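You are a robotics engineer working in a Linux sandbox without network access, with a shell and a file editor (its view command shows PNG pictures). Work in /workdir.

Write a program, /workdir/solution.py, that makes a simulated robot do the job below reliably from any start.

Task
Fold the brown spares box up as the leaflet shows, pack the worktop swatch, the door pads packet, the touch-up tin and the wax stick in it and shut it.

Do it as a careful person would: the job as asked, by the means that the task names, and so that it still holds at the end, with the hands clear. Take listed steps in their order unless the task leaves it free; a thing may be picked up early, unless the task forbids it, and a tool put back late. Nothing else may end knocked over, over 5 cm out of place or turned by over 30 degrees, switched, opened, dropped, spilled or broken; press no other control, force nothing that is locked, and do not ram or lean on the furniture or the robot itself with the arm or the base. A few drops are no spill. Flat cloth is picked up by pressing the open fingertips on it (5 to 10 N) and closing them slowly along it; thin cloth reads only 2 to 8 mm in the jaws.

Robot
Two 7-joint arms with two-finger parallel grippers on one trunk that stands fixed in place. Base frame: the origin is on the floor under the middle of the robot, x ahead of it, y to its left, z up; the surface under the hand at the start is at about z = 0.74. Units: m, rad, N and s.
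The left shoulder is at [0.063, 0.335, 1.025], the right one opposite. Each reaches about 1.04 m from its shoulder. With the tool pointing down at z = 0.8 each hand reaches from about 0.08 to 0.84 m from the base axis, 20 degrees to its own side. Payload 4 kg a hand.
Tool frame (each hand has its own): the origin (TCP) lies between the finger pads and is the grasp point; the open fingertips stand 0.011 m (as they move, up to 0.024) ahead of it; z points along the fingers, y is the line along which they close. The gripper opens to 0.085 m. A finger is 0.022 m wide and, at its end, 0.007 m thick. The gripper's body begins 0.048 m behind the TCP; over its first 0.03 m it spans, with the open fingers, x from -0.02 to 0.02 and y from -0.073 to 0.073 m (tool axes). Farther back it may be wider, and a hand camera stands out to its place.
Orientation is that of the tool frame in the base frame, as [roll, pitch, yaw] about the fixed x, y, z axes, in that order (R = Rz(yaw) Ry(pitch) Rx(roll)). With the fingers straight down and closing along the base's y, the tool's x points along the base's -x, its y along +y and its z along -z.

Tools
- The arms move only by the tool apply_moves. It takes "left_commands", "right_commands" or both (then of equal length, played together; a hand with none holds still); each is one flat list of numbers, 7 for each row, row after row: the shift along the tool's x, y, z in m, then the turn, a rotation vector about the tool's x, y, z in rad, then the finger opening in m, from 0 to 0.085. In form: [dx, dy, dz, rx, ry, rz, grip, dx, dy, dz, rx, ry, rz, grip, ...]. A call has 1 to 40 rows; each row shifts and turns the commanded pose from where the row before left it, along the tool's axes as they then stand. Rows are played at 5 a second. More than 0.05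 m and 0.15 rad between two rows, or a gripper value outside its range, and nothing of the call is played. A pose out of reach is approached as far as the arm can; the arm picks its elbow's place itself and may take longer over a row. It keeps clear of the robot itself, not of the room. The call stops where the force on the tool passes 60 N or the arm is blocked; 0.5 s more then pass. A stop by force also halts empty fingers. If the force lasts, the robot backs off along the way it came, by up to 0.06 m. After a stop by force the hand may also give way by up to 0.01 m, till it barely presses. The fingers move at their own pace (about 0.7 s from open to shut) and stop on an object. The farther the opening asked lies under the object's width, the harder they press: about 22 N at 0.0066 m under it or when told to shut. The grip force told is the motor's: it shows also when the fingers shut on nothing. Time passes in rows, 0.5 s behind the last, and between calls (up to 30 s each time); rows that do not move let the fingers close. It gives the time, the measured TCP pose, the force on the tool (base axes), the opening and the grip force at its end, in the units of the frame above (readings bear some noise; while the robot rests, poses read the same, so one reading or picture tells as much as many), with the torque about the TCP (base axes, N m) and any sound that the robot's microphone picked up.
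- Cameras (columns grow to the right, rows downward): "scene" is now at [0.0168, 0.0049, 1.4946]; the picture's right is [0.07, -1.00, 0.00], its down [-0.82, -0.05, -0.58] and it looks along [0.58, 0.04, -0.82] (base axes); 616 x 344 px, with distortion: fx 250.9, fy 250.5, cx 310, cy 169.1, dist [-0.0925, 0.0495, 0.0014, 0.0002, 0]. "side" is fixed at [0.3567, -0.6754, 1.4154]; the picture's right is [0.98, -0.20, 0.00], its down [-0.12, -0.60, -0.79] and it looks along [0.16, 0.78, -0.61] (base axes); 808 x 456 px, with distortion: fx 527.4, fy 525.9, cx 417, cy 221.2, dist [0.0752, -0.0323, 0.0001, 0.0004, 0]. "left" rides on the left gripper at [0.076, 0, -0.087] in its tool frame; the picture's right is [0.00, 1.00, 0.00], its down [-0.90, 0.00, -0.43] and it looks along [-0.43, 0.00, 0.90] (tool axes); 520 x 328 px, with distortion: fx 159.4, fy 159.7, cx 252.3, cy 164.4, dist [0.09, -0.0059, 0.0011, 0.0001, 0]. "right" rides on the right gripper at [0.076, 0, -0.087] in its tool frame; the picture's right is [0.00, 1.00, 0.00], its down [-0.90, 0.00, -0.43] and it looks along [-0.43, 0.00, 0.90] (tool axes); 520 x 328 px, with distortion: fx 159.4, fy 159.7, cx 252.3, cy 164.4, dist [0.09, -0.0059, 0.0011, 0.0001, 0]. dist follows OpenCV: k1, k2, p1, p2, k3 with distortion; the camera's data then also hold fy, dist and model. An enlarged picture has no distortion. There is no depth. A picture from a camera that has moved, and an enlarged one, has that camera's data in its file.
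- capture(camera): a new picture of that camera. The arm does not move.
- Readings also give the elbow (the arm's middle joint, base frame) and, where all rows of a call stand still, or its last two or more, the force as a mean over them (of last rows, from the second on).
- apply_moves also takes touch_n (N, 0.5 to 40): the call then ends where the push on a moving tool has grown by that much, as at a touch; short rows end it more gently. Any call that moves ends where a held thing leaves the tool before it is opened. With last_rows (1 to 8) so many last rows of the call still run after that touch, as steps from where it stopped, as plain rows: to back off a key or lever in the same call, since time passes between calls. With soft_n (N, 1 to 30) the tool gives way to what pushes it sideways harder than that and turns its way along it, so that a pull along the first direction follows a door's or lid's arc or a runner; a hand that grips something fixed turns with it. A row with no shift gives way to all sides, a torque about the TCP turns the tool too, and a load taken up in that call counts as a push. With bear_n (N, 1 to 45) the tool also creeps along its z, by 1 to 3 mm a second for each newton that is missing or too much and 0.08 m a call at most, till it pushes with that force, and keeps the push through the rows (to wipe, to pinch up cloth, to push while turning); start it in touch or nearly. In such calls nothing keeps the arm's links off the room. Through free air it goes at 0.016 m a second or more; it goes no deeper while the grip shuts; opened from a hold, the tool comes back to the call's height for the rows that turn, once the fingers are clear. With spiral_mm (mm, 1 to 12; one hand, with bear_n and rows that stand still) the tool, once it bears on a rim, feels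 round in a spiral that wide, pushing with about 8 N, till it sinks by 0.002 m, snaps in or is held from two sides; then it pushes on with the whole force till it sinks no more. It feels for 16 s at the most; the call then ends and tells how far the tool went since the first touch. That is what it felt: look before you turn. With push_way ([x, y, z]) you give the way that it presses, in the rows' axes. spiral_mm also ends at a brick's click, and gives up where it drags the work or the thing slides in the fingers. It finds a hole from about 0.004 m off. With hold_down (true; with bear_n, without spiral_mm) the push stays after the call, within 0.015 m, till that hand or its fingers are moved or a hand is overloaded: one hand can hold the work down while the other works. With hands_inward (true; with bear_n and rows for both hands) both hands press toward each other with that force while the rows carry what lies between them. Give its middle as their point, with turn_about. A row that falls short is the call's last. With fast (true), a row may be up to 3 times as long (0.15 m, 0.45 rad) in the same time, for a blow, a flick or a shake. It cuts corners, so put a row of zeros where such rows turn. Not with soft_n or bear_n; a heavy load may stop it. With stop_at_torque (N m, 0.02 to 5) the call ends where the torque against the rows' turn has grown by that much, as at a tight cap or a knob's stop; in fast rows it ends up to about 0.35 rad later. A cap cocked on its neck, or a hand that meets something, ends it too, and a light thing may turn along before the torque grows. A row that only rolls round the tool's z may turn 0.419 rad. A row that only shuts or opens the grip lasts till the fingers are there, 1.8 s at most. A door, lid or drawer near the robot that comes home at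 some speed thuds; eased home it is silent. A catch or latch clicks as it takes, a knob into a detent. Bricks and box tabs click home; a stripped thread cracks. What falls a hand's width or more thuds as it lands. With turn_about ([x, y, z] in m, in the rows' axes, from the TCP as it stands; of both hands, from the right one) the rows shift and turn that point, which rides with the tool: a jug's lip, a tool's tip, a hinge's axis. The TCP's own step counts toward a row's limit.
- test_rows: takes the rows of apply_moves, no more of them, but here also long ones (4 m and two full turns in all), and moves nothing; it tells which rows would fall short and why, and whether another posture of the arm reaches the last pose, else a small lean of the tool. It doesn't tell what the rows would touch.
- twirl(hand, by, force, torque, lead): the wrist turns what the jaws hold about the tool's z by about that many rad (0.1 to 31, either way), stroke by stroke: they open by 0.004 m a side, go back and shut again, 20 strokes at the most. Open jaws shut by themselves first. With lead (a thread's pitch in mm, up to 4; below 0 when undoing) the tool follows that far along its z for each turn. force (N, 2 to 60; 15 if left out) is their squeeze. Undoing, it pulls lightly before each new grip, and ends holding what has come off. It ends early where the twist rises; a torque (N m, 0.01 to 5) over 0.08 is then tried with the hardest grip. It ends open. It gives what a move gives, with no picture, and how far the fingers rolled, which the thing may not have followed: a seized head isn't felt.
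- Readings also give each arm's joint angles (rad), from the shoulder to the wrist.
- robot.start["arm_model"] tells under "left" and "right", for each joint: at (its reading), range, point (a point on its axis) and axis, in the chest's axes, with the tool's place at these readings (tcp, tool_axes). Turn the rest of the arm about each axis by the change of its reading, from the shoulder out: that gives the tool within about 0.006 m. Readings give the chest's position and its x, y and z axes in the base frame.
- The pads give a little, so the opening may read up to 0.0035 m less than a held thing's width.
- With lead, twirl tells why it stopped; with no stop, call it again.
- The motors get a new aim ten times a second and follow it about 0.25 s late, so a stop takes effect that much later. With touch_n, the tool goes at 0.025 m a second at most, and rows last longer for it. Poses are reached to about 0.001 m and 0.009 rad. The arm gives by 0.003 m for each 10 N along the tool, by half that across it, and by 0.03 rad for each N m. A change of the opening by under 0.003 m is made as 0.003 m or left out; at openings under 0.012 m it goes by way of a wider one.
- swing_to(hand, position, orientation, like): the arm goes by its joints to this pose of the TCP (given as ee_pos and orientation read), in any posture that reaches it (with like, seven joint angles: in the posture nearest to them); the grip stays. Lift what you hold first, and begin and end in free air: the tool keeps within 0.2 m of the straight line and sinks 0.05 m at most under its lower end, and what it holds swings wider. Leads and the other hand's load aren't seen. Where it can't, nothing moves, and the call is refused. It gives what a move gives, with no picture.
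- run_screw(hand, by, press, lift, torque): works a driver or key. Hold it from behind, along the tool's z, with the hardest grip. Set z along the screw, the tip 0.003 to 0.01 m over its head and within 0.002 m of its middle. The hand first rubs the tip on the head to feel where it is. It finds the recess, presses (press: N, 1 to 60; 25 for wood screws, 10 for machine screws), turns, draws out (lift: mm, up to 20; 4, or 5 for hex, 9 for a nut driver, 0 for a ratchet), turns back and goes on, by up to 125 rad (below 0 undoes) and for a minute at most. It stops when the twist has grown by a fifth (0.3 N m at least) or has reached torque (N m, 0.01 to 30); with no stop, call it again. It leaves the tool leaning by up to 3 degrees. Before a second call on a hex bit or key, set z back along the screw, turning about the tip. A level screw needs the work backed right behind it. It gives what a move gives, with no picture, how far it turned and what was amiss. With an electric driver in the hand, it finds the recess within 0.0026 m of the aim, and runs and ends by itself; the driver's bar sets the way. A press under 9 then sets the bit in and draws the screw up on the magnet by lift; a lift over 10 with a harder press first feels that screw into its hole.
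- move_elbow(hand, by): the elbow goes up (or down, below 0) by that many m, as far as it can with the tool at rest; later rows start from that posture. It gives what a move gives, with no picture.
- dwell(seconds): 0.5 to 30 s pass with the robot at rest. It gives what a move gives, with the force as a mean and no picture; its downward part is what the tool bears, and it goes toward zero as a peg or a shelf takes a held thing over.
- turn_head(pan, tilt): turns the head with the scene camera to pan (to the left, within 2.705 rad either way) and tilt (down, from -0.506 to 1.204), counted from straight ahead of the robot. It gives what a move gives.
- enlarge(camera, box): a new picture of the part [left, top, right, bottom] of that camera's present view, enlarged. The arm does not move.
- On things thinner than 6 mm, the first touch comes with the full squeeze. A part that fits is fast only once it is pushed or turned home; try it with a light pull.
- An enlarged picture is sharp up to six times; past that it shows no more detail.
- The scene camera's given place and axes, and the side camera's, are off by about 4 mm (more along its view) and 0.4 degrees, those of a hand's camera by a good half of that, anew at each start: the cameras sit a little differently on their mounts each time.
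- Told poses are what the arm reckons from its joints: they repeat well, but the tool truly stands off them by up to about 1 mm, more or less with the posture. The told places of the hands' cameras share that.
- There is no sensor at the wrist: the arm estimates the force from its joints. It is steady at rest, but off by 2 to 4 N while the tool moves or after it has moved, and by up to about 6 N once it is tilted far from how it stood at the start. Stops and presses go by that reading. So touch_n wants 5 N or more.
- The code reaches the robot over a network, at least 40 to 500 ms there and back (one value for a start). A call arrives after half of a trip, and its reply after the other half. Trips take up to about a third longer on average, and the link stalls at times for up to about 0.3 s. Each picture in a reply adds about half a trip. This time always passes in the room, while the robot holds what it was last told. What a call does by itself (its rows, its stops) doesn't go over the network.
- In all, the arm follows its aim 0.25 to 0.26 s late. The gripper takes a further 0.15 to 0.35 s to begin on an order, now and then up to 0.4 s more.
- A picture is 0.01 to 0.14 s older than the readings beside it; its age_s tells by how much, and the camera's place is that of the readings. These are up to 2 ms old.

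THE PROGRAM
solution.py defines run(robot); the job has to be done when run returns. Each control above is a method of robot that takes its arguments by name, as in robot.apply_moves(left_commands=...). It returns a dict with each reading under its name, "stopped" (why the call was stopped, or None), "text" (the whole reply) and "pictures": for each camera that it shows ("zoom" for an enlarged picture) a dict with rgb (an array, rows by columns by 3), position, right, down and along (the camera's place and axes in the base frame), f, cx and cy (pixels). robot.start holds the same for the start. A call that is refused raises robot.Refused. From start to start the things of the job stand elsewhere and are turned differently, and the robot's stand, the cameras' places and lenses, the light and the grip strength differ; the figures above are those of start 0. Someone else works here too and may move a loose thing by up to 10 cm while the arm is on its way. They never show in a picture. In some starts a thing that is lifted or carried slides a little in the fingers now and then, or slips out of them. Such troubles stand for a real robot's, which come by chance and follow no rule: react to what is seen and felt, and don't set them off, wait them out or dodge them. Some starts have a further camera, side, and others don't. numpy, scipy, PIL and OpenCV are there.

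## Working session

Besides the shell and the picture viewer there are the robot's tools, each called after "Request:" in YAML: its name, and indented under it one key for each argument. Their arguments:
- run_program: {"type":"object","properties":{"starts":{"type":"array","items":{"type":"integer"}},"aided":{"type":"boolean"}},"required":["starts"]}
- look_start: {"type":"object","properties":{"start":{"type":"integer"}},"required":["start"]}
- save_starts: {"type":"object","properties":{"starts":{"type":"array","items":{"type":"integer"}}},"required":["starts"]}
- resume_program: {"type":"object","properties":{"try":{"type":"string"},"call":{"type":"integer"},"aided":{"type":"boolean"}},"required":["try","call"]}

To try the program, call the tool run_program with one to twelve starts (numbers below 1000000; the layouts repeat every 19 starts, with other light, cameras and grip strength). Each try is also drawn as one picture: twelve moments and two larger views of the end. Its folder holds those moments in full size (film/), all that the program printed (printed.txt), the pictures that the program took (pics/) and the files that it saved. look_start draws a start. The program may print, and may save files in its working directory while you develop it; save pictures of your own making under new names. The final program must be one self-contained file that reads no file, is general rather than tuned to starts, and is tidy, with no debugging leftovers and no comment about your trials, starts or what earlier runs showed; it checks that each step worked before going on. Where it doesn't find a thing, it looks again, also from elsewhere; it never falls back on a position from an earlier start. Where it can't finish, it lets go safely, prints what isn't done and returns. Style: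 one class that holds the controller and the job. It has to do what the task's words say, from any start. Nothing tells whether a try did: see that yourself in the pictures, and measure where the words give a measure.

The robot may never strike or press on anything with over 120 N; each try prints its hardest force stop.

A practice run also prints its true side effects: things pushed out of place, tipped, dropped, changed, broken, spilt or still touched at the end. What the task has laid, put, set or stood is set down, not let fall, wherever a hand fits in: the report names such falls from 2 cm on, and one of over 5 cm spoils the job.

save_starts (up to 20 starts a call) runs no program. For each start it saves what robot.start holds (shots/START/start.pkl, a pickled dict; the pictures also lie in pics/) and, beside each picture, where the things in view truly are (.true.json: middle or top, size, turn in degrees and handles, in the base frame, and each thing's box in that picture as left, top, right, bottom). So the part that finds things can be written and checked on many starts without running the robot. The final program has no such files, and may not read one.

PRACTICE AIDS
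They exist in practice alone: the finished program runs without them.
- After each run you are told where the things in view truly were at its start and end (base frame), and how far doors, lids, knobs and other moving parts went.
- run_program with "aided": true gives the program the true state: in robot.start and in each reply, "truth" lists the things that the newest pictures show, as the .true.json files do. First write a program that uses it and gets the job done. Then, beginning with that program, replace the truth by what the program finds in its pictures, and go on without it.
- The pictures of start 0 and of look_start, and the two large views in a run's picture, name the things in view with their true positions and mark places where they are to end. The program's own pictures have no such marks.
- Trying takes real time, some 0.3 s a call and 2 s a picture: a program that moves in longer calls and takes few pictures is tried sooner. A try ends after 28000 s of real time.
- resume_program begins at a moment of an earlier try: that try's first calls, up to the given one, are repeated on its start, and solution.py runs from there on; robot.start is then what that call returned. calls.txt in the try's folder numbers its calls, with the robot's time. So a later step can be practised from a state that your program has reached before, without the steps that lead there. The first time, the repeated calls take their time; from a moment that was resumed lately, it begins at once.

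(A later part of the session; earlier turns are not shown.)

```bash
cd /workdir; cat src/a_head.py
```

```text
"""Folds the spares box, packs the four spares in it and shuts it.

Lengths are in mm, angles in degrees and forces in N. Heights count from the table top.
The world is mirrored where need be, so that the blank's lid always lies toward +y: the
hand on that side is LID, the other is FRONT. The box frame has its origin under the
middle of the box's floor and its y toward the lid.
"""
import re
from collections import namedtuple

import cv2
import numpy as np
from scipy.ndimage import distance_transform_edt
from scipy.optimize import least_squares
from scipy.spatial.transform import Rotation

LID, FRONT, HEAD = 1, -1, 0
HANDS = (LID, FRONT)
TABLE_HEIGHT = 740.0
SHOULDER = np.array([63.0, 335.0, 285.0])
WRIST_REACH, WRIST_TO_TCP = 705, 310
WORLD = (0.0, 0.0, 0.0)
OVER_EDGE = 115  # from the table's edge to the box's middle: the near side and wing stand over the edge
WORK_ROOM = [(-200, -255, 0), (200, -255, 0), (200, 395, 0), (-200, 395, 0)]
CARRY = 32
CARD = 3.0
FINGER_HALF = 11
BITE = 24
SIDES = {1: "far", -1: "near"}
ENDS = {LID: "back", FRONT: "front"}
CARD_WARMTH, TABLE_WARMTH = 0.55, 0.25

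# A waypoint of one hand; what is None stays as it is. turn is (azimuth of the hand's
# camera, lean toward +x, lean toward +y); force is what the tool is to push with there.
Pose = namedtuple("Pose", "tcp turn grip force", defaults=(None, None, None, None))

# A picture without distortion, with its camera's name, place, axes and lens.
View = namedtuple("View", "camera rgb origin axes focus centre")

# Colours are multiples of the table's. A label is (length, width, shift across). A berth is
# the item's frame in the box; packed in this order, each leaves room for the next one's fingers.
Item = namedtuple("Item", "length width height colour label berth")
TABLE, BROWN, PRINT = (1.0, 1.0, 1.0), (1.85, 1.38, 0.95), (1.85, 1.55, 1.3)
TIN = "touch-up tin"
ITEMS = {"door pads packet": Item(65, 45, 20, (0.8, 1.1, 0.65), (58, 28, 4.5), (28, 35, 90)),
         TIN: Item(50, 50, 26, (0.66, 0.7, 0.8), (35, 17, 0), (-34, 38, -26)),
         "worktop swatch": Item(70, 45, 20, (2.1, 1.75, 1.45), (0, 0, 0), (-28, -29, 90)),
         "wax stick": Item(75, 20, 18, (1.75, 1.05, 0.65), (44, 20, 0), (38, -29, 0))}


class Setback(Exception):
    """A step did not work as meant."""


def cos(angle):
    return np.cos(np.radians(angle))


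def sin(angle):
    return np.sin(np.radians(angle))


def heading(angle):
    return np.array([cos(angle), sin(angle)])


def bearing(vector):
    return np.degrees(np.arctan2(vector[1], vector[0]))


def wrap(angle):
    return (angle + 180) % 360 - 180


def rotation(vector):
    return cv2.Rodrigues(np.radians(np.asarray(vector, float)))[0]


def spin(angle):
    return rotation((0, 0, angle))


def to_world(frame, points):
    return np.asarray(points, float) @ spin(frame[2]).T + (frame[0], frame[1], 0)


def to_frame(frame, points):
    return (np.asarray(points, float) - (frame[0], frame[1], 0)) @ spin(frame[2])


def tool_axes(turn):
    return rotation((-turn[2], turn[1], 0)) @ spin(turn[0]) @ np.diag([1.0, -1.0, -1.0])


def finger_length(grip):
    """How far the fingertips stand ahead of the TCP; the jaws swing on 57 mm links."""
    return 11 + (np.sqrt(57.15 ** 2 - (grip / 2 - 5) ** 2) - 43.1) * 13 / 13.85


def tip(point, turn, grip=0, force=None, across=0):
    """The waypoint that puts the fingertips, or a point across from their middle, here."""
    offset = tool_axes(turn) @ (0, across, finger_length(grip))
    return Pose(np.asarray(point, float) - offset, turn, grip, force)




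def band(*right_half):
    return [*right_half, *((-x, y) for x, y in right_half[::-1])]


def blank_panels():
    """Each panel's parent and its rim on the flat blank; the rim starts and ends on its crease."""
    panels = {"floor": (None, band((91.6, -86.6), (91.6, 86.6))),
              "front": ("floor", band((91.5, -86.6), (91.5, -141.6))),
              "top": ("front", band((89, -141.6), (89, -148.3))),
              "inner": ("top", band((89, -148.3), (86.1, -201.2), (68, -201.2), (66, -204.2), (34, -204.2),
                                    (32, -201.2))),
              "back": ("floor", band((91.5, 86.6), (91.5, 141.7))),
              "lid": ("back", band((87, 141.7), (87, 304.7))),
              "flap": ("lid", band((82.8, 304.7), (71, 352)))}
    for side, name in SIDES.items():
        panels[f"{name} side"] = ("floor", np.multiply(
            [(91.6, -84.5), (146.7, -84.5), (146.7, 84.5), (91.6, 84.5)], (side, 1)))
        panels[f"{name} wing"] = ("lid", np.multiply(
            [(87, 147), (97, 150.3), (106, 156.6), (117, 169), (127, 184), (134.5, 201), (134.5, 280), (87, 299)],
            (side, 1)))
        for end, end_name in ENDS.items():
            panels[f"{name} {end_name} ear"] = (f"{name} side", np.multiply(
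                [(93.5, 83.3), (93.5, 143), (135, 143), (145, 123), (145, 83.3)], (side, end)))
    return {name: (parent, np.insert(np.array(rim, float), 2, CARD / 2, axis=1))
            for name, (parent, rim) in panels.items()}


PANELS = blank_panels()


def fold_up(folds):
    """Each panel's rim and its normal in the box frame, with the creases at these angles."""
    placed, shape = {None: (np.eye(3), np.zeros(3))}, {}
    for name, (parent, rim) in PANELS.items():
        crease, out = rim[0] - rim[-1], rim[1] - rim[0]
        crease *= np.sign(crease[0] * out[1] - crease[1] * out[0]) / np.linalg.norm(crease)
        bend, (axes, origin) = rotation(crease * folds.get(name, 0)), placed[parent]
        axes, origin = placed[name] = axes @ bend, origin + axes @ (rim[0] - bend @ rim[0])
        shape[name] = (rim @ axes.T + origin, axes[:, 2])
    return shape


def project(view, points):
    rays = (points - view.origin) @ view.axes.T
    return rays[..., :2] / np.maximum(rays[..., 2:], 1) * view.focus + view.centre


def sample(image, pixels):
    return cv2.remap(image, pixels.astype(np.float32), None, cv2.INTER_LINEAR, borderValue=(np.nan,) * 3)


def warmth(rgb):
    return np.log(rgb[..., 0] / rgb[..., 2])


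def table_colour(picture):
    """The mean colour of the bluest part of a picture."""
    bright = picture[picture.max(2) > 50] + 10.0
    return bright[np.argsort(warmth(bright))[len(bright) // 50:len(bright) // 7]].mean(0)


def evidence(rgb):
    """1 on card, -1 on the table and 0 on anything else; colours count from the table's."""
    lit, warm = rgb.mean(-1) > 0.55, warmth(rgb)
    return lit * ((warm > CARD_WARMTH) * 1.0 - (warm < TABLE_WARMTH))


def corrected(view, error):
    """The view with its camera shifted and turned by so much, in the camera's axes."""
    return view._replace(origin=view.origin + error[:3] @ view.axes, axes=rotation(error[3:]) @ view.axes)


def silhouette(polygons, size):
    mask = np.zeros(size[:2], np.uint8)
    for polygon in polygons:
        cv2.fillPoly(mask, [np.round(np.clip(polygon, -9999, 9999) * 16).astype(np.int32)], 1, shift=4)
    return mask


def rim_marks(rim):
    """Weights of a rim's corners that give points along its cut edges, and each edge's way."""
    points, ways, corners = [], [], np.eye(len(rim))
    for index, length in enumerate(np.linalg.norm(np.diff(rim, axis=0), axis=1)):
        way = corners[index + 1] - corners[index]
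        for part in np.linspace(0, 1, int(length / 5) + 2)[1:-1]:
            points.append(corners[index] + way * part)
            ways.append(way / length)
    return np.array(points), np.array(ways)


MARKS = {name: rim_marks(rim) for name, (_, rim) in PANELS.items()}


def rims(frame, folds):
    """For points along all rims: the point, its rim's way, half the card's thickness, the panel's middle."""
    marks = []
    for name, (rim, normal) in fold_up(folds).items():
        points, ways = (weights @ rim for weights in MARKS[name])
        marks.append(np.stack(np.broadcast_arrays(points, ways, normal * CARD / 2, rim.mean(0) - points)))
    marks = np.concatenate(marks, axis=1) @ spin(frame[2]).T
    marks[0] += (frame[0], frame[1], 0)
    return marks


def find_outline(view, frame, folds, reach):
    """Finds the card's outline within reach of the model's. Gives which rim points were
    found, the outward way at each, and how far along that way the outline lies."""
    points, ways, _, inward = rims(frame, folds)
    pixels = project(view, points)
    out = (project(view, points + ways) - pixels)[:, ::-1] * (1, -1)
    out *= -np.sign((out * (project(view, points + inward) - pixels)).sum(1, keepdims=True))
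    out /= np.linalg.norm(out, axis=1, keepdims=True) + 1e-9
    mask = silhouette([project(view, to_world(frame, rim)) for rim, _ in fold_up(folds).values()], view.rgb.shape)
    free = sample(mask.astype(np.float32), pixels[:, None] + out[:, None] * [[2.5], [5], [8]]).sum(1) == 0
    span = int(2 * reach * view.focus / np.linalg.norm(points.mean(0) - view.origin)) + 10
    steps = np.arange(-span, span + 1) / 2
    colours = np.nan_to_num(sample(view.rgb, pixels[:, None] + out[:, None] * steps[:, None]), nan=0.01)
    warm, lit = warmth(colours), colours.mean(2) > 0.5
    drop = (warm[:, 6:-10] - warm[:, 10:-6]) * (1 - 0.5 * (steps[8:-8] / steps[-1]) ** 2)
    drop *= lit[:, :-16] & lit[:, 16:] & (warm[:, :-16] > CARD_WARMTH) & (warm[:, :-16] - warm[:, 16:] > 0.3)
    found = np.flatnonzero(free & (drop.max(1) > 0.06))
    start = drop[found].argmax(1)
    window = np.take_along_axis(warm[found], start[:, None] + np.arange(17), axis=1)
    share = np.clip((window - window[:, -1:]) / (window[:, :1] - window[:, -1:]), 0, 1)
    return found, out[found], (pixels * out).sum(1)[found] + steps[start] + share.sum(1) / 2 - 0.25


def outline_misses(view, marks, outline):
    """By how many pixels the model's rims miss the outline that was found."""
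    found, out, target = outline
    points, thickness = marks[0, found], marks[2, found]
    faces = [(project(view, points + sign * thickness) * out).sum(1) for sign in (1, -1)]
    return np.maximum(*faces) - target


def grid(centre, half_size, step, z):
    """Points of a level plane; rows run along x and columns along y."""
    x, y = (middle + step * np.arange(-(half // step), half // step + 1) for middle, half in zip(centre, half_size))
    return np.stack(np.broadcast_arrays(x[:, None], y[None], z), -1).astype(float)


def plan(views, points):
    """The colours that the views show at these points."""
    colours = np.full(points.shape, np.nan, np.float32)
    for view in views:
        colours = np.where(np.isnan(colours), sample(view.rgb, project(view, points)), colours)
    return np.nan_to_num(colours, nan=0.3)


def best_match(image, template, method, mask=None):
    """The best score of a template in an image, and the pixel under the template's middle."""
    scores = cv2.matchTemplate(image.astype(np.float32), template.astype(np.float32), method, mask=mask)
    scores[~np.isfinite(scores)] = 0
    corner = np.unravel_index(scores.argmax(), scores.shape)
    return scores[corner], tuple(np.add(corner, np.array(template.shape[:2]) // 2))


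def search_box(views, folds, guess, half_size, yaws, step=4):
    """The rough frame of the box, from its silhouette as the head sees it on the table."""
    eye, points = views[0].origin, grid(guess, np.add(half_size, 400), step, 0)
    seen, middle, best = evidence(plan(views, points)), 400 // step, (-np.inf, None)
    for yaw in yaws:
        corners = [to_world((*guess[:2], yaw), rim) for rim, _ in fold_up(folds).values()]
        shadows = [eye + (rim - eye) * eye[2] / (eye[2] - rim[:, 2:]) for rim in corners]
        mask = silhouette([(rim[:, :2] - guess[:2])[:, ::-1] / step + middle for rim in shadows], (2 * middle + 1,) * 2)
        score, pixel = best_match(seen, 2.0 * mask - cv2.dilate(mask, np.ones((9, 9))), cv2.TM_CCORR)
        if score > best[0]:
            best = score, np.array([*points[pixel][:2], yaw])
    return best[1]


def features(rgb):
    red, green, blue = np.moveaxis(np.log(rgb), -1, 0)
    return np.stack([(red + green + blue) / 3, red - blue, 2 * green - red - blue], -1)


def gap_to(name, frame, points):
    """How far these points lie outside the item's outline."""
    item, (x, y, _) = ITEMS[name], np.moveaxis(to_frame(frame, points), -1, 0)
    if name == TIN:
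        return np.hypot(x, y) - item.width / 2
    return np.maximum(abs(x) - item.length / 2, abs(y) - item.width / 2)


def likeness(name, yaw, slant, step, ground):
    """How an item looks on a plan at its top's height, where its foot is seen shifted by slant,
    and the mask of it with a little ground round it. The tin's side, half labelled, is left out."""
    item, points = ITEMS[name], grid((0, 0), (60, 60), step, 0)
    colours, mask = np.ones(points.shape) * ground, np.zeros(points.shape[:2], np.float32)
    for depth in np.linspace(1, 0, 8):
        frame = (*depth * slant, yaw)
        outside, (x, y, _) = gap_to(name, frame, points), np.moveaxis(to_frame(frame, points), -1, 0)
        off_label = np.maximum(abs(x) - item.label[0] / 2, abs(y - item.label[2]) - item.label[1] / 2)
        for distance, colour in ((outside, item.colour), (off_label, PRINT)):
            share = np.clip(0.5 - distance / step, 0, 1)[..., None]
            colours += share * (np.multiply(colour, 0.6 if depth else 1) - colours)
        mask[outside < 7] = 1
    if name == TIN:
        mask[(outside > -1) & (points[..., :2] @ slant > 0)] = 0
    return cv2.GaussianBlur(features(colours), (0, 0), 0.7), mask


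def match_item(name, views, centre, half_size, yaws, step, foot, ground, others):
    """The likeness, from 0 to 1, and the frame of the item's best match round this centre."""
    top, eye = foot + ITEMS[name].height, views[0].origin
    points = grid(centre, np.add(half_size, 60), step, top)
    colours = plan(views, points)
    for other, frame in others.items():
        colours[gap_to(other, frame, points) < 3] = ground
    seen, slant = features(colours), (eye[:2] - centre[:2]) * (top - foot) / (eye[2] - foot)
    best = (-np.inf, None)
    for yaw in yaws:
        template, mask = likeness(name, yaw, slant, step, ground)
        score, pixel = best_match(seen, template, cv2.TM_CCOEFF_NORMED, mask)
        if score > best[0]:
            best = score, np.array([*points[pixel][:2], yaw])
    return best


def find_item(name, views, centre, half_size, others, foot=0, ground=TABLE):
    """The item's frame, or None where nothing round this centre is like it."""
    ends = np.array([[0], [180]] if ITEMS[name].label[2] else [[0]])
    yaws = (ends + np.arange(0, 180, 15)).ravel()
    _, frame = match_item(name, views, np.asarray(centre), half_size, yaws, 3, foot, ground, others)
    yaws = (ends + frame[2] + np.arange(-10, 11, 2)).ravel()
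    score, frame = match_item(name, views, frame, (10, 10), yaws, 0.8, foot, ground, others)
    return frame if score > 0.73 else None


def block(frame, half_size, height=0):
    """The corners of an upright block."""
    return to_world(frame, [(x * half_size[0], y * half_size[1], z)
                            for x in (-1, 1) for y in (-1, 1) for z in (0, height)])


def wall_point(front, inner, out):
    """(y, z) on the inner wall's outer face, this far out from its crease. The front wall is
    raised by front; inner is the bend of the two creases above it together."""
    def along(angle):
        return heading(180 - angle)
    top = front + np.clip(inner - 12, inner / 2, 90)
    return (-86.6, 1.5) + 55 * along(front) + 6.7 * along(top) + out * along(front + inner) + 1.5 * along(front + inner - 90)
```

```bash
cd /workdir; cat src/b_motion.py src/c_cam.py
```

```text
class BoxPacker:
    def __init__(self, robot):
        self.robot = robot
        self.reply = robot.start
        self.flip = 1
        self.box = WORLD
        self.clicks = 0
        self.aim = {}
        self.lenses = {}
        self.errors = {}
        self.station = WORLD
        self.folds = {}
        self.items = {}
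        self.packed = {}
        self.load = None
        self.read_aims()

    # ---------------------------------------------------------------- arms

    def arm(self, hand):
        return "left" if hand * self.flip > 0 else "right"

    def mirror(self):
        return np.diag([1.0, self.flip, 1.0])

    def from_base(self, position):
        return self.mirror() @ position * 1000 - (0, 0, TABLE_HEIGHT)

    def reading(self, hand, name):
        return np.array(self.reply[f"{self.arm(hand)}_{name}"])

    def tcp(self, hand, frame=None):
        return to_frame(frame or self.box, self.from_base(self.reading(hand, "ee_pos")))

    def axes(self, hand):
        told = Rotation.from_euler("xyz", self.reading(hand, "orientation")).as_matrix()
        return self.mirror() @ told @ self.mirror()

    def push(self, hand):
        """The force with which the tool pushes, in the box's axes."""
        return -self.mirror() @ self.reading(hand, "ft_force") @ spin(self.box[2])

    def opening(self, hand):
        return 1000 * float(self.reading(hand, "width"))

    def measured(self, hand):
        """The hand's pose as read; the wrist's joint tells how far round it has turned."""
        axes, tcp = self.axes(hand), self.tcp(hand, WORLD)
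        lean = np.degrees(np.arccos(np.clip(-axes[2, 2], -1, 1))) * heading(bearing(-axes[:, 2]))
        azimuth = bearing(rotation((lean[1], -lean[0], 0)) @ axes[:, 0])
        forearm = bearing(tcp - self.from_base(self.reading(hand, "elbow")))
        wound = forearm - hand * np.degrees(self.reading(hand, "joint angles")[6])
        grip = self.aim[hand].grip if hand in self.aim else min(85, self.opening(hand))
        return Pose(tcp, np.array([wound + wrap(azimuth - wound), *lean]), grip)

    def read_aims(self, hands=HANDS):
        for hand in hands:
            self.aim[hand] = self.measured(hand)

    def sag(self, hand, tcp):
        """The arm's compliance at this place, in mm for each N."""
        out, up = (tcp - SHOULDER * (1, hand, 1)) * (0.001, 0.001, 0), np.array([0, 0, 1.0])
        return np.diag([0.72, 0.72, 1.2 * np.linalg.norm(out)]) + 0.45 * (np.outer(out, up) + np.outer(up, out))

    def resolve(self, hand, pose, before, frame):
        """A waypoint as a full pose in the world, aimed past its place by what the arm gives."""
        tcp = before.tcp if pose.tcp is None else to_world(frame, pose.tcp)
        if pose.force is not None:
            tcp = tcp + self.sag(hand, tcp) @ spin(frame[2]) @ pose.force
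        turn = before.turn
        if pose.turn is not None:
            turn = np.array([pose.turn[0] + frame[2], *spin(frame[2])[:2, :2] @ pose.turn[1:]])
        return Pose(tcp, turn, before.grip if pose.grip is None else pose.grip)

    def rows(self, start, poses):
        """The robot's rows that lead from start through these poses."""
        rows, tcp, axes = [], start.tcp, tool_axes(start.turn)
        for pose in poses:
            target = tool_axes(pose.turn)
            turn = Rotation.from_matrix(self.mirror() @ axes.T @ target @ self.mirror()).as_rotvec()
            rows += [*self.mirror() @ axes.T @ (pose.tcp - tcp) / 1000, *turn, pose.grip / 1000]
            tcp, axes = pose.tcp, target
        return [float(number) for number in rows]

    def go(self, ways, step=40, frame=None, **options):
        """Moves the hands together, each through its list of waypoints in the box frame."""
        last = {hand: self.aim[hand] for hand in ways}
        paths = {hand: [] for hand in ways}
        for index in range(max(map(len, ways.values()))):
            goals = {hand: self.resolve(hand, way[index], last[hand], frame or self.box)
                     if index < len(way) else last[hand] for hand, way in ways.items()}
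            count = 1
            for hand, goal in goals.items():
                turn = goal.turn - last[hand].turn
                count = max(count, np.linalg.norm(goal.tcp - last[hand].tcp) / step,
                            (abs(turn[0]) + np.linalg.norm(turn[1:])) / 7.5)
            for hand, goal in goals.items():
                tcp, turn = last[hand][:2]
                paths[hand] += [Pose(tcp + (goal.tcp - tcp) * part, turn + (goal.turn - turn) * part, goal.grip)
                                for part in np.linspace(0, 1, int(np.ceil(count)) + 1)[1:]]
            last = goals
        return self.play(paths, step, options)

    def play(self, paths, step, options):
        """Plays close-set poses. Tells whether a touch ended them; other stops are setbacks."""
        while next(iter(paths.values())):
            commands = {f"{self.arm(hand)}_commands": self.rows(self.aim[hand], path[:40])
                        for hand, path in paths.items()}
            stop = self.hear(self.robot.apply_moves(**commands, **options))
            if stop:
                idle = {hand: [self.aim[hand]] for hand in HANDS if hand not in paths}
                self.read_aims()
                if "held thing left" in stop and not self.load:
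                    row = int(re.search(r"row (\d+)", self.reply["text"]).group(1))
                    rest = {hand: path[min(max(1, row - 1), len(path) - 1):] for hand, path in paths.items()}
                    return self.go({**rest, **idle}, step, WORLD, **options)
                if "touch_n" not in options or "held thing left" in stop:
                    raise Setback(f"the move was stopped: {stop}")
                if idle:
                    self.go(idle, 5, WORLD)
                return True
            if "out of reach" in self.reply["text"]:
                self.read_aims(paths)
                raise Setback("a pose was out of reach")
            for hand, path in paths.items():
                self.aim[hand] = path[:40][-1]
            paths = {hand: path[40:] for hand, path in paths.items()}
        return False

    def hear(self, reply):
        self.reply = reply
        self.clicks += sum(line.count("click") for line in reply["text"].splitlines() if "heard" in line)
        return reply["stopped"]

    def settle(self, *hands):
        """Takes out what the sum of the rows has drifted; for hands in free air."""
        goals = {hand: [self.aim[hand]] for hand in hands}
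        self.read_aims(hands)
        self.go(goals, frame=WORLD)

    def bear_down(self, hand, force, grip, rows=8):
        """Presses straight down with this force while the jaws go to this opening."""
        down = self.mirror() @ self.axes(hand).T @ (0, 0, -1)
        self.hear(self.robot.apply_moves(**{f"{self.arm(hand)}_commands": [0, 0, 0, 0, 0, 0, grip / 1000] * rows},
                                         bear_n=force, push_way=down.tolist()))
        self.aim[hand] = self.measured(hand)._replace(grip=grip)

    def swing(self, hand, tcp, azimuth=0):
        """Brings the raised hand to this place with the elbow up and the wrist unwound."""
        inward = -hand * bearing(tcp - SHOULDER * (1, hand, 1))
        axes = self.mirror() @ tool_axes((azimuth, 0, 0)) @ self.mirror()
        posture = np.radians([inward, 25, 0, 90, 0, 65, -hand * azimuth - inward])
        try:
            self.hear(self.robot.swing_to(
                hand=self.arm(hand), position=(self.mirror() @ (tcp + (0, 0, TABLE_HEIGHT)) / 1000).tolist(),
                orientation=Rotation.from_matrix(axes).as_euler("xyz").tolist(), like=posture.tolist()))
            self.read_aims([hand])
        except self.robot.Refused:
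            self.go({hand: [Pose(tcp, (azimuth, 0, 0))]}, frame=WORLD)

    def rise(self, hands, z):
        """Takes the push off these hands and lifts them straight up."""
        self.go({hand: [self.measured(hand)] for hand in hands}, 8, WORLD)
        self.go({hand: [Pose((*self.aim[hand].tcp[:2], max(self.aim[hand].tcp[2], z)))] for hand in hands}, 25, WORLD)

    def stand_back(self, x, y, azimuth=0):
        """Takes each hand up and out to its own side, open."""
        self.rise(HANDS, 150)
        self.go({hand: [Pose((x, y[0] + hand * y[1], 235), (hand * azimuth, 0, 0), 85)] for hand in HANDS}, frame=WORLD)

    # ---------------------------------------------------------------- cameras

    def camera_pose(self, picture):
        axes = np.array([picture["right"], picture["down"], picture["along"]]) @ self.mirror()
        return self.from_base(picture["position"]), axes

    def set_up_cameras(self):
        """Turns the head to the table; notes each camera's lens, its tint and where it rides."""
        self.hear(self.robot.turn_head(pan=0.0, tilt=0.94))
        for name in ("scene", "left", "right"):
            picture = self.robot.capture(camera=name)["pictures"][name]
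            self.lenses[name] = {**picture, "table": table_colour(picture["rgb"])}
            self.errors[name] = np.zeros(6)
        for hand in HANDS:
            origin, axes = self.camera_pose(self.lenses[self.arm(hand)])
            tool = self.axes(hand) @ self.mirror()
            self.lenses[self.arm(hand)]["ride"] = ((origin - self.tcp(hand, WORLD)) @ tool, axes @ tool)

    def shoot(self, hand, points):
        """An enlarged view of these points from a hand's camera, or from the head's."""
        name = "scene" if hand == HEAD else self.arm(hand)
        lens = self.lenses[name]
        origin, axes = self.camera_pose(lens)
        if hand != HEAD:
            tool = self.axes(hand) @ self.mirror()
            origin, axes = self.tcp(hand, WORLD) + tool @ lens["ride"][0], lens["ride"][1] @ tool.T
        pixels = project(View(name, None, origin, axes, lens["f"], (lens["cx"], lens["cy"])), points)
        size = np.array(lens["rgb"].shape[1::-1])
        low, high = np.clip(pixels.min(0), 0, size - 40), np.clip(pixels.max(0), 40, size)
        picture = self.robot.enlarge(camera=name, box=[int(edge) for edge in (*low, *high)])["pictures"]["zoom"]
        rgb = (cv2.GaussianBlur(picture["rgb"].astype(np.float32), (0, 0), 0.7) + 10) / lens["table"]
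        view = View(name, rgb.astype(np.float32), *self.camera_pose(picture), picture["f"], (picture["cx"], picture["cy"]))
        return corrected(view, self.errors[name])

    def survey(self):
        """The head's views of the whole table, with the hands out of the way."""
        self.stand_back(400, (0, 500))
        return [self.shoot(HEAD, block((620, y, 0), (320, 350))) for y in (350, -350)]

    def table_edge(self):
        """Where the table begins, as the hands see it from their places for the survey."""
        edges = []
        for hand in HANDS:
            points = grid((420, hand * 400), (160, 80), 2, 0)
            colours = plan([self.shoot(hand, points[::20, ::20].reshape(-1, 3))], points)
            table = (warmth(colours) < 0.15) & (colours.mean(2) > 0.55)
            runs = cv2.erode(table.astype(np.uint8), np.ones((15, 1)), anchor=(0, 0), borderValue=0)
            edges += list(points[runs.argmax(0), 0, 0][runs.any(0)])
        if not edges:
            raise Setback("the table's edge was not found")
        return np.median(edges)

    def box_views(self, azimuth=0):
        """Views of the box from the head and from both hands, which wait over its ends."""
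        middle = to_world(self.box, (0, 60, 0))
        self.stand_back(min(middle[0], 560) - 30 * cos(azimuth), (middle[1], 250 - 50 * sin(azimuth)), azimuth)
        points = block((*middle[:2], self.box[2]), (200, 330), 70)
        return [self.shoot(camera, points) for camera in (HEAD, *HANDS)]

    def fit_box(self, views, frame, creases=(), cameras=()):
        """Fits the box's frame, the angles of these creases and the errors of these cameras to
        the outline in the views. Gives them and the length of outline that agrees, in points."""
        def unpack(values):
            errors = dict(zip(cameras, values[3 + len(creases):].reshape(-1, 6)))
            seen = [corrected(view, errors[view.camera]) if view.camera in errors else view for view in views]
            return values[:3], {**self.folds, **dict(zip(creases, values[3:]))}, errors, seen

        def misses(values):
            frame, folds, _, seen = unpack(values)
            marks = rims(frame, folds)
            return np.concatenate([*map(outline_misses, seen, [marks] * len(seen), outlines), (values - guess) / spread])

        guess = values = np.array([*frame, *(self.folds.get(name, 0) for name in creases), *[0] * 6 * len(cameras)], float)
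        spread = np.array([30, 30, 10, *[5] * len(creases), *[2, 2, 3, 0.2, 0.2, 0.2] * len(cameras)])
        for reach in (12, 5, 2.5):
            frame, folds, _, seen = unpack(values)
            outlines = [find_outline(view, frame, folds, reach) for view in seen]
            fit = least_squares(misses, values, loss="soft_l1", f_scale=reach / 5, x_scale="jac", max_nfev=15)
            values = fit.x
        return *unpack(values)[:3], np.sum(abs(fit.fun[:-len(values)]) < 1.2)

    def locate_box(self, *creases):
        """Finds the box anew, and the angles of these creases; it may have been moved."""
        for azimuth in (0, 90):
            views = self.box_views(azimuth)
            self.folds.update(self.rough_folds(views, creases))
            frame, folds, _, agreeing = self.fit_box(views, self.box, creases)
            rough = search_box(views[:1], self.folds, self.box, (130, 130), self.box[2] + np.arange(-32, 33, 4))
            if np.linalg.norm(rough - frame) > 8:
                frame, folds, _, agreeing = max((frame, folds, _, agreeing), self.fit_box(views, rough, creases),
                                                key=lambda fit: fit[3])
            if agreeing > 100:
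                self.box, self.folds = frame, folds
                return
        raise Setback("the box was not found")

    def calibrate(self):
        """Learns how the cameras truly sit from views of the flat blank with the hands turned two ways."""
        self.errors = {name: np.zeros(6) for name in self.errors}
        views = self.box_views(90)[1:] + self.box_views(0)
        self.box, _, self.errors, _ = self.fit_box(views, self.box, cameras=list(self.errors))

    def find_items(self, views):
        """Finds the items that are not packed yet; the hands search for those that the head misses."""
        self.items = {}
        for name in ITEMS.keys() - self.packed.keys():
            frame = find_item(name, views, (640, 0), (300, 660), {**self.items, **self.packed})
            self.items[name] = self.search_by_hand(name) if frame is None else frame

    def search_by_hand(self, name):
        for x, y in ((450, 420), (640, 420), (640, 150), (450, 150)):
            self.stand_back(x, (0, y))
            for hand in HANDS:
                view = self.shoot(hand, block((x, hand * y, 0), (220, 220)))
                frame = find_item(name, [view], (x, hand * y), (170, 170), {**self.items, **self.packed})
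                if frame is not None:
                    return frame
        raise Setback(f"the {name} was not found")
```

```bash
cd /workdir; cat src/d_items.py src/e_fold.py
```

```text
    # ---------------------------------------------------------------- items

    def hand_for(self, name):
        return LID if self.items[name][1] > self.station[1] + 30 else FRONT

    def choose_grasp(self, name):
        """The hand's turn and the width to take the item by: upright and across its width if it can."""
        item, place = ITEMS[name], self.items[name]
        shoulder = SHOULDER * (1, self.hand_for(name), 1)
        outward, grasps = bearing(place[:2] - shoulder[:2]), []
        for across in range(0, 360, 30 if name == TIN else 90):
            azimuth, width = outward + wrap(place[2] + across - outward), item.length if across % 180 else item.width
            fingers = block((*place[:2], azimuth), (11, width / 2 + 25))
            crowding = sum(max(0, 4 - gap_to(other, frame, fingers).min())
                           for other, frame in self.items.items() if other != name)
            for lean in (0, 10, 20, 30, 38):
                turn = (azimuth, *-lean * heading(azimuth))
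                wrist = (*place[:2], 90) - WRIST_TO_TCP * tool_axes(turn)[:, 2]
                if abs(azimuth - outward) <= 95 and np.linalg.norm(wrist - shoulder) < WRIST_REACH:
                    cost = lean + 25 * (width > item.width) + 4 * crowding + abs(azimuth - outward) / 20
                    grasps.append((cost, turn, width))
        if not grasps:
            raise Setback(f"the {name} is out of reach")
        return min(grasps)[1:]

    def pick(self, name):
        """Takes the item, after a look from just above it, and lifts it clear of the others."""
        hand, others = self.hand_for(name), {**self.packed, **self.items}
        del others[name]
        for attempt in range(4):
            place, (turn, width) = self.items[name], self.choose_grasp(name)
            grasp = tip((*place[:2], 4 + 11 * sin(np.hypot(*turn[1:]))), turn, width)._replace(grip=min(85, width + 26))
            hover = grasp._replace(tcp=grasp.tcp + (0, 0, 65))
            if attempt and np.linalg.norm(hover.tcp - self.aim[hand].tcp) < 12:
                break
            if not attempt:
                self.go({hand: [hover._replace(tcp=self.within_reach(hand, hover.tcp + (0, 0, 130)))]}, frame=WORLD)
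            self.go({hand: [hover]}, frame=WORLD)
            self.settle(hand)
            found = find_item(name, [self.shoot(hand, block(place, (140, 140)))], place[:2], (110, 110), others)
            if found is None:
                raise Setback(f"the {name} is not where it was")
            self.items[name] = np.array([*found[:2], place[2] if name == TIN else found[2]])
        self.go({hand: [hover, grasp._replace(tcp=grasp.tcp + (0, 0, 35))]}, 20, WORLD)
        if self.go({hand: [grasp]}, 10, WORLD, touch_n=10):
            raise Setback(f"the fingers met something beside the {name}")
        self.go({hand: [Pose(grip=width - 10)]})
        if abs(self.opening(hand) - width + 1.5) > 5:
            raise Setback(f"the grasp missed the {name}")
        self.load = name
        self.carry(hand, [Pose(grasp.tcp + (0, 0, CARRY))], WORLD)
        return hand, grasp.tcp[2], width

    def within_reach(self, hand, tcp):
        out = (tcp - SHOULDER * (1, hand, 1)) * (1, 1, 0)
        return tcp - out * max(0, 1 - 600 / np.linalg.norm(out))

    def carry(self, hand, poses, frame=None):
        self.go({hand: poses}, 25, frame)
        if self.opening(hand) < self.aim[hand].grip + 3:
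            raise Setback(f"the {self.load} slipped out")

    def set_down(self, hand, z, width):
        """Lowers the load to this height of the TCP, lets go of it and rises."""
        below = (*self.aim[hand].tcp[:2], z - 1)
        self.go({hand: [Pose(below)]}, 10, WORLD, touch_n=8)
        if self.tcp(hand)[2] > z + 10:
            raise Setback(f"the {self.load} met something on its way down")
        self.load = None
        self.go({hand: [Pose(grip=width + 6)] * 2})
        self.rise([hand], 110)

    def room(self, points, frames):
        """How far each point of a grid lies from the blank and the hands' room round it in these frames."""
        step, outlines = points[1, 0, 0] - points[0, 0, 0], [to_world(self.station, WORK_ROOM)]
        outlines += [to_world(frame, rim) for frame in frames for rim, _ in fold_up(self.folds).values()]
        mask = silhouette([(outline - points[0, 0])[:, 1::-1] / step for outline in outlines], points.shape)
        return distance_transform_edt(1 - mask) * step

    def park(self, name, views):
        """Moves the item to the nearest free place on the table that is in easy reach."""
        hand, points = self.hand_for(name), grid((620, 0), (320, 660), 5, 0)
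        colours = plan(views, points)
        table = (abs(warmth(colours)) < 0.2) & (abs(np.log(colours.mean(2))) < 0.5)
        table |= gap_to(name, self.items[name], points) < 25
        free = distance_transform_edt(np.pad(table, 1))[1:-1, 1:-1] * 5 > 45
        free &= self.room(points, np.linspace(self.box, self.station, 9)) > 60
        free &= (points[..., 0] > self.station[0] - OVER_EDGE + 55) & (abs(points[..., 1]) < 540)
        free &= np.linalg.norm(points - SHOULDER * (1, hand, 0), axis=2) < 650
        free &= hand * (points[..., 1] - self.station[1]) > 100
        for other, frame in self.items.items():
            free &= (gap_to(other, frame, points) > 70) | (other == name)
        if not free.any():
            raise Setback(f"there is no free place for the {name}")
        hand, z, width = self.pick(name)
        shift = min(points[free] - (*self.items[name][:2], 0), key=np.linalg.norm)
        self.carry(hand, [Pose(self.aim[hand].tcp + shift)], WORLD)
        self.set_down(hand, z, width)
        self.items[name] += shift

    def in_the_way(self):
        """The items that lie where the blank will slide or the hands will work."""
        points = grid((620, 0), (320, 660), 5, 0)
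        room = self.room(points, np.linspace(self.box, self.station, 9))
        return [name for name, frame in self.items.items() if room[gap_to(name, frame, points) < 3].min(initial=99) < 8]

    def clear_the_way(self):
        views = self.survey()
        self.find_items(views)
        for name in self.in_the_way():
            self.park(name, views)
            views = self.survey()

    def pack(self, name):
        """Carries the item low round the raised lid, over the wall, and sets it in its berth."""
        berth = ITEMS[name].berth
        hand, z, width = self.pick(name)
        x, y, _ = self.tcp(hand)
        lane = [(max(x, 165), y), (165, berth[1])] if y > 90 else [(x * 0.3, -150)] if y < -150 else [(x, y)]
        azimuth = hand * berth[2] if berth[2] == 90 else berth[2]
        self.carry(hand, [Pose((*point, z + CARRY), (0, 0, 0)) for point in lane])
        self.carry(hand, [Pose((*lane[-1], z + 68)), Pose((*berth[:2], z + 68), (azimuth, 0, 0))])
        self.settle(hand)
        goal = to_world(self.box, (*berth[:2], 0))
        view = self.shoot(hand, block(goal, (60, 60), 90))
        held = find_item(name, [view], goal[:2], (20, 20), {}, 68, BROWN)
        if held is not None:
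            self.carry(hand, [Pose(self.aim[hand].tcp + (*(goal - held)[:2], 0))], WORLD)
        self.set_down(hand, z + CARD, width)
        self.packed[name] = self.items.pop(name)

    # ---------------------------------------------------------------- folding

    def slide_box(self):
        """Draws the blank to its station under two pressing hands; it lags, so they go a little past."""
        goal, spots, ways = self.station + 0.15 * (self.station - self.box), {}, {}
        for hand, y in ((FRONT, -30), (LID, 235)):
            short = self.station[0] - OVER_EDGE + 50 - to_world(self.box, (0, y, 0))[0]
            spots[hand] = spot = np.array([np.clip(short, 0, 60), y, CARD])
            way = to_world(goal, spot) - to_world(self.box, spot)
            drag = 5 * way[:2] / max(3, np.linalg.norm(way))
            ways[hand] = [tip(to_world(frame, spot), (frame[2], 0, 0), 50, (*drag * (index > 0), -12))
                          for index, frame in enumerate(np.linspace(self.box, goal, 5))]
        self.go({hand: [tip(spot + (0, 0, z), (0, 0, 0), 50) for z in (100, 8)] for hand, spot in spots.items()})
        self.settle(*HANDS)
        self.go(ways, 8, WORLD)
        self.box = self.station

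    def hold(self, hand, x, y, brace=(0, 0), grip=50, lean=20):
        """Presses the open fingertips on the flat card, braced against the other hand's push."""
        turn, z = (90 * hand, 0, hand * lean), CARD + 11 * sin(lean)
        self.go({hand: [tip((x, y, 110), turn, grip), tip((x, y, z + 5), turn, grip)]})
        self.settle(hand)
        self.go({hand: [tip((x, y, z), turn, grip, push) for push in (None, (0, 0, -12), (*brace, -38))]}, 5)

    def break_crease(self, hand, finger, way, length, lap):
        """Pushes on a flat panel's edge and takes it up far enough that it stays clear of the table.
        Gives how far the card has given way to the push."""
        def on_edge(angle, push, lift=6):
            force = push * heading(-angle) + lift * heading(90 - angle)
            return finger(edge + length * (cos(angle) - 1), length * sin(angle) - lap, *force)

        edge = length + FINGER_HALF
        self.go({hand: [finger(edge + 14, 110), finger(edge + 14, 8)]})
        self.settle(hand)
        self.go({hand: [finger(edge + 10, 1 - lap), finger(edge, 1 - lap), finger(edge, 1 - lap, 3),
                        on_edge(0, 5, -5), on_edge(0, BITE, -4)]}, 2.5)
        for _ in range(2):
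            edge += np.clip((self.tcp(hand) - finger(edge, 0).tcp)[:2] @ way, -5, 0)
            self.go({hand: [on_edge(0, BITE, -4)]}, 2.5)
        self.go({hand: [on_edge(angle, BITE, min(6, angle / 2)) for angle in range(4, 33, 4)]}, 5)
        if self.push(hand)[:2] @ way > -7:
            raise Setback("the fingers slipped off the card's edge")
        self.go({hand: [on_edge(26, 18, 3), on_edge(20, 12, 1), on_edge(15, 0, 0), finger(edge + 12, 10)]}, 3)
        return edge - length - FINGER_HALF

    def bend(self, hand, name, crease, way, length, over):
        """Bends a panel about its crease to this angle, with the narrow face of the shut fingers."""
        way = np.array(way)
        azimuth = 90 * hand if way[1] else -180 * hand if way[0] > 0 else 0

        def finger(out, z, push=0, lift=0, lean=0):
            return tip((*crease + way * out, z), (azimuth, *way * lean), 0, (*-push * way, lift))

        def follow(angle, force=4):
            if angle <= 85:
                return finger(length * cos(angle) + 1.5 * sin(angle) + FINGER_HALF,
                              max(0, 1.5 + length * sin(angle) - 1.5 * cos(angle) - 9), min(12, force / sin(angle)))
            lean = np.clip((angle - 90) * 0.45, 0, 20)
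            out, z = ((length - 9 - np.clip((angle - 90) / 9, 0, 5)) * heading(angle)
                      + (1.5 + FINGER_HALF * abs(sin(angle + lean))) * heading(angle - 90))
            force *= 1 + np.clip((angle - 130) / 30, 0, 1)
            return finger(out, z + 1.5, force * sin(angle), force * cos(angle), lean)

        if self.folds.get(name, 0) < 12:
            crease = crease + way * self.break_crease(hand, finger, way, length, 5 if way[0] < 0 else 0) / 2
        else:
            self.go({hand: [finger(length + 23, 110)]})
        if way[0]:
            crease = np.add(crease, (0, 60 * hand))
        self.go({hand: [finger(length + 23, 6)]}, 15)
        self.go({hand: [follow(10, 0), *map(follow, np.linspace(10, over, int(over / 5)))]}, 5)
        return finger, follow

    def overbend(self, hand, name, crease, way, length, over):
        """Bends a panel past its place, so that it springs back to it, and lets it go slowly."""
        finger, follow = self.bend(hand, name, crease, way, length, over)
        self.hear(self.robot.dwell(seconds=3))
        clear = 70 if over < 100 else 45
        self.go({hand: [follow(angle, 0) for angle in np.arange(over, min(70, over - 55), -10)]
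                 + [finger(clear, 45), finger(clear, 100)]}, 10)

    def fold_side(self, side):
        self.hold(LID, -20 * side, 28, (11 * side, 0))
        self.overbend(FRONT, f"{SIDES[side]} side", (91.6 * side, 0), (side, 0), 55, 152)

    def fold_ear(self, side, end):
        """The hand at that end sweeps the ear in, while the other grips its side upright."""
        def on_side(inward, y, up):
            return side * (91.6 + up * cos(84) - inward * sin(84)), y, 1.5 + up * sin(84) + inward * cos(84)

        def sweep(angle, up=27):
            point = on_side(42 * sin(angle) - 14.5 * cos(angle), end * (83.3 + 42 * cos(angle) + 14.5 * sin(angle)), up)
            return tip(point, (90 * end, 6 * side, 10 * end))

        def steady(y, up, grip):
            return tip(on_side(0, -end * y, up), (-90 * end, 6 * side, -15 * end), grip)

        self.go({-end: [steady(62, 100, 45)], end: [sweep(-35, 100)]})
        self.go({-end: [steady(50, 28, 45)], end: [sweep(-35)]}, 25)
        self.go({-end: [steady(50, 28, 0)] * 4})
        self.go({end: list(map(sweep, np.linspace(-20, 158, 17)))}, 10)
        self.go({end: [*map(sweep, range(143, 50, -15)), sweep(55, 85)]}, 15)
        self.go({-end: [Pose(grip=40)] * 3 + [steady(62, 85, 45)]}, 20)

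    def fold_front(self):
        """Stands the inner wall up, rolls the front wall up behind it and turns it down inside."""
        def narrow(front, inner, azimuth=-90):
            y, z = wall_point(front, inner, 44)
            return tip((0, y - FINGER_HALF, z), (azimuth, 0, 0), 0, (0, 4 * sin(front + inner), 4 * cos(front + inner)))

        def inner_finger(point, grip, lean, offset=0, force=None):
            return tip((0, *point), (0, 0, -lean), grip, force, -grip / 2 - offset)

        def straddle(inner, out, lean, gap):
            point = wall_point(90, inner, out) - (0, 3)
            return inner_finger(point, (point[0] + 88.1 + gap) / cos(lean), lean)

        self.hold(LID, 0, 40, (0, -11), 70, 15)
        self.bend(FRONT, "inner", (0, -146), (0, -1), 55.2, 80)
        self.go({FRONT: [narrow(front, 80) for front in range(5, 90, 5)] + [narrow(88, 82)]}, 5)
        self.go({FRONT: [narrow(88, 82, 0)]}, 5)
        self.go({FRONT: [inner_finger(wall_point(90, 84, 43), grip, -6, 6.5, (0, 0, -4)) for grip in range(0, 61, 4)]}, 5)
        self.go({FRONT: [straddle(*place) for place in (
            (88, 39, 4, 12), (94, 40, 12, 7), (102, 41, 18, 2), (112, 42, 18, 0), (120, 42, 16, 0), (128, 42, 13, 0),
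            (135, 42, 10, 0), (143, 43, 8, 0), (150, 44, 5, 0), (158, 46, 2, 0))] + [tip((0, -77, 7), (0, 0, 0), 24)]}, 5)
        self.latch()

    def latch(self):
        """With the wall between its fingers, the hand presses the wall's top down till the tabs click."""
        def over_wall(y, z, grip):
            return tip((25, y, z), (0, -46, 0), grip)

        self.go({FRONT: [over_wall(-80, 23, 24)]}, 8)
        self.go({FRONT: [over_wall(-83.3, 20, 24)] + [over_wall(-83.3, 20, 13)] * 4}, 4)
        self.clicks = 0
        for force, grip in ((38, 13), (38, 0), *((45, 0), (45, 13)) * 3):
            self.bear_down(FRONT, force, grip)
            if self.clicks > 1:
                break
        self.bear_down(FRONT, 40, 14, 10)
        self.go({FRONT: [over_wall(-83.3, 20, 14)]}, 6)
        self.go({FRONT: [over_wall(-83.3, 22, 60)] * 3 + [over_wall(-83.3, 90, 60)]}, 15)

    def fold_wing(self, side):
        self.hold(FRONT, 0, 182, (11 * side, 0))
        self.overbend(LID, f"{SIDES[side]} wing", (87 * side, 210), (side, 0), 47.5, 163)

    def fold_flap(self):
        """The flap is left half bent: tucked in, it then presses on the front wall and keeps the lid shut."""
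        self.hold(FRONT, 0, 182, (0, 11))
        self.overbend(LID, "flap", (0, 304.7), (0, 1), 47.3, 88)

    def raise_back(self):
        """Swings the back wall and the lid up together by the flap, pulling them straight."""
        def by_flap(angle, grip=0, pull=0):
            lean = 30 - 0.8 * angle
            point = (86.6, 1.5) + 218.1 * heading(angle) + 14 * heading(90 - lean)
            return tip((0, *point), (0, 0, lean), grip, (0, *pull * (heading(angle) + 0.4 * heading(angle + 90))))

        self.hold(FRONT, 0, -10, lean=25)
        self.go({LID: [tip((0, 350, 90), (0, 0, 25), 40), tip((0, 345, 70), (0, 0, 30), 40), by_flap(0, 40)]}, 25)
        self.settle(LID)
        self.go({LID: [by_flap(0)] * 5})
        self.go({LID: [by_flap(angle, 0, 3) for angle in (3, 7, 12, 18, 24, 30, 38, 45, 52, 60, 68, 75)]}, 12)
        self.hear(self.robot.dwell(seconds=3))
        self.go({LID: list(map(by_flap, np.linspace(75, 32, 6)))}, 15)
        loose = by_flap(32, 45)
        self.go({LID: [loose] * 4 + [loose._replace(tcp=loose.tcp + (0, 5, 70))]}, 15)
```

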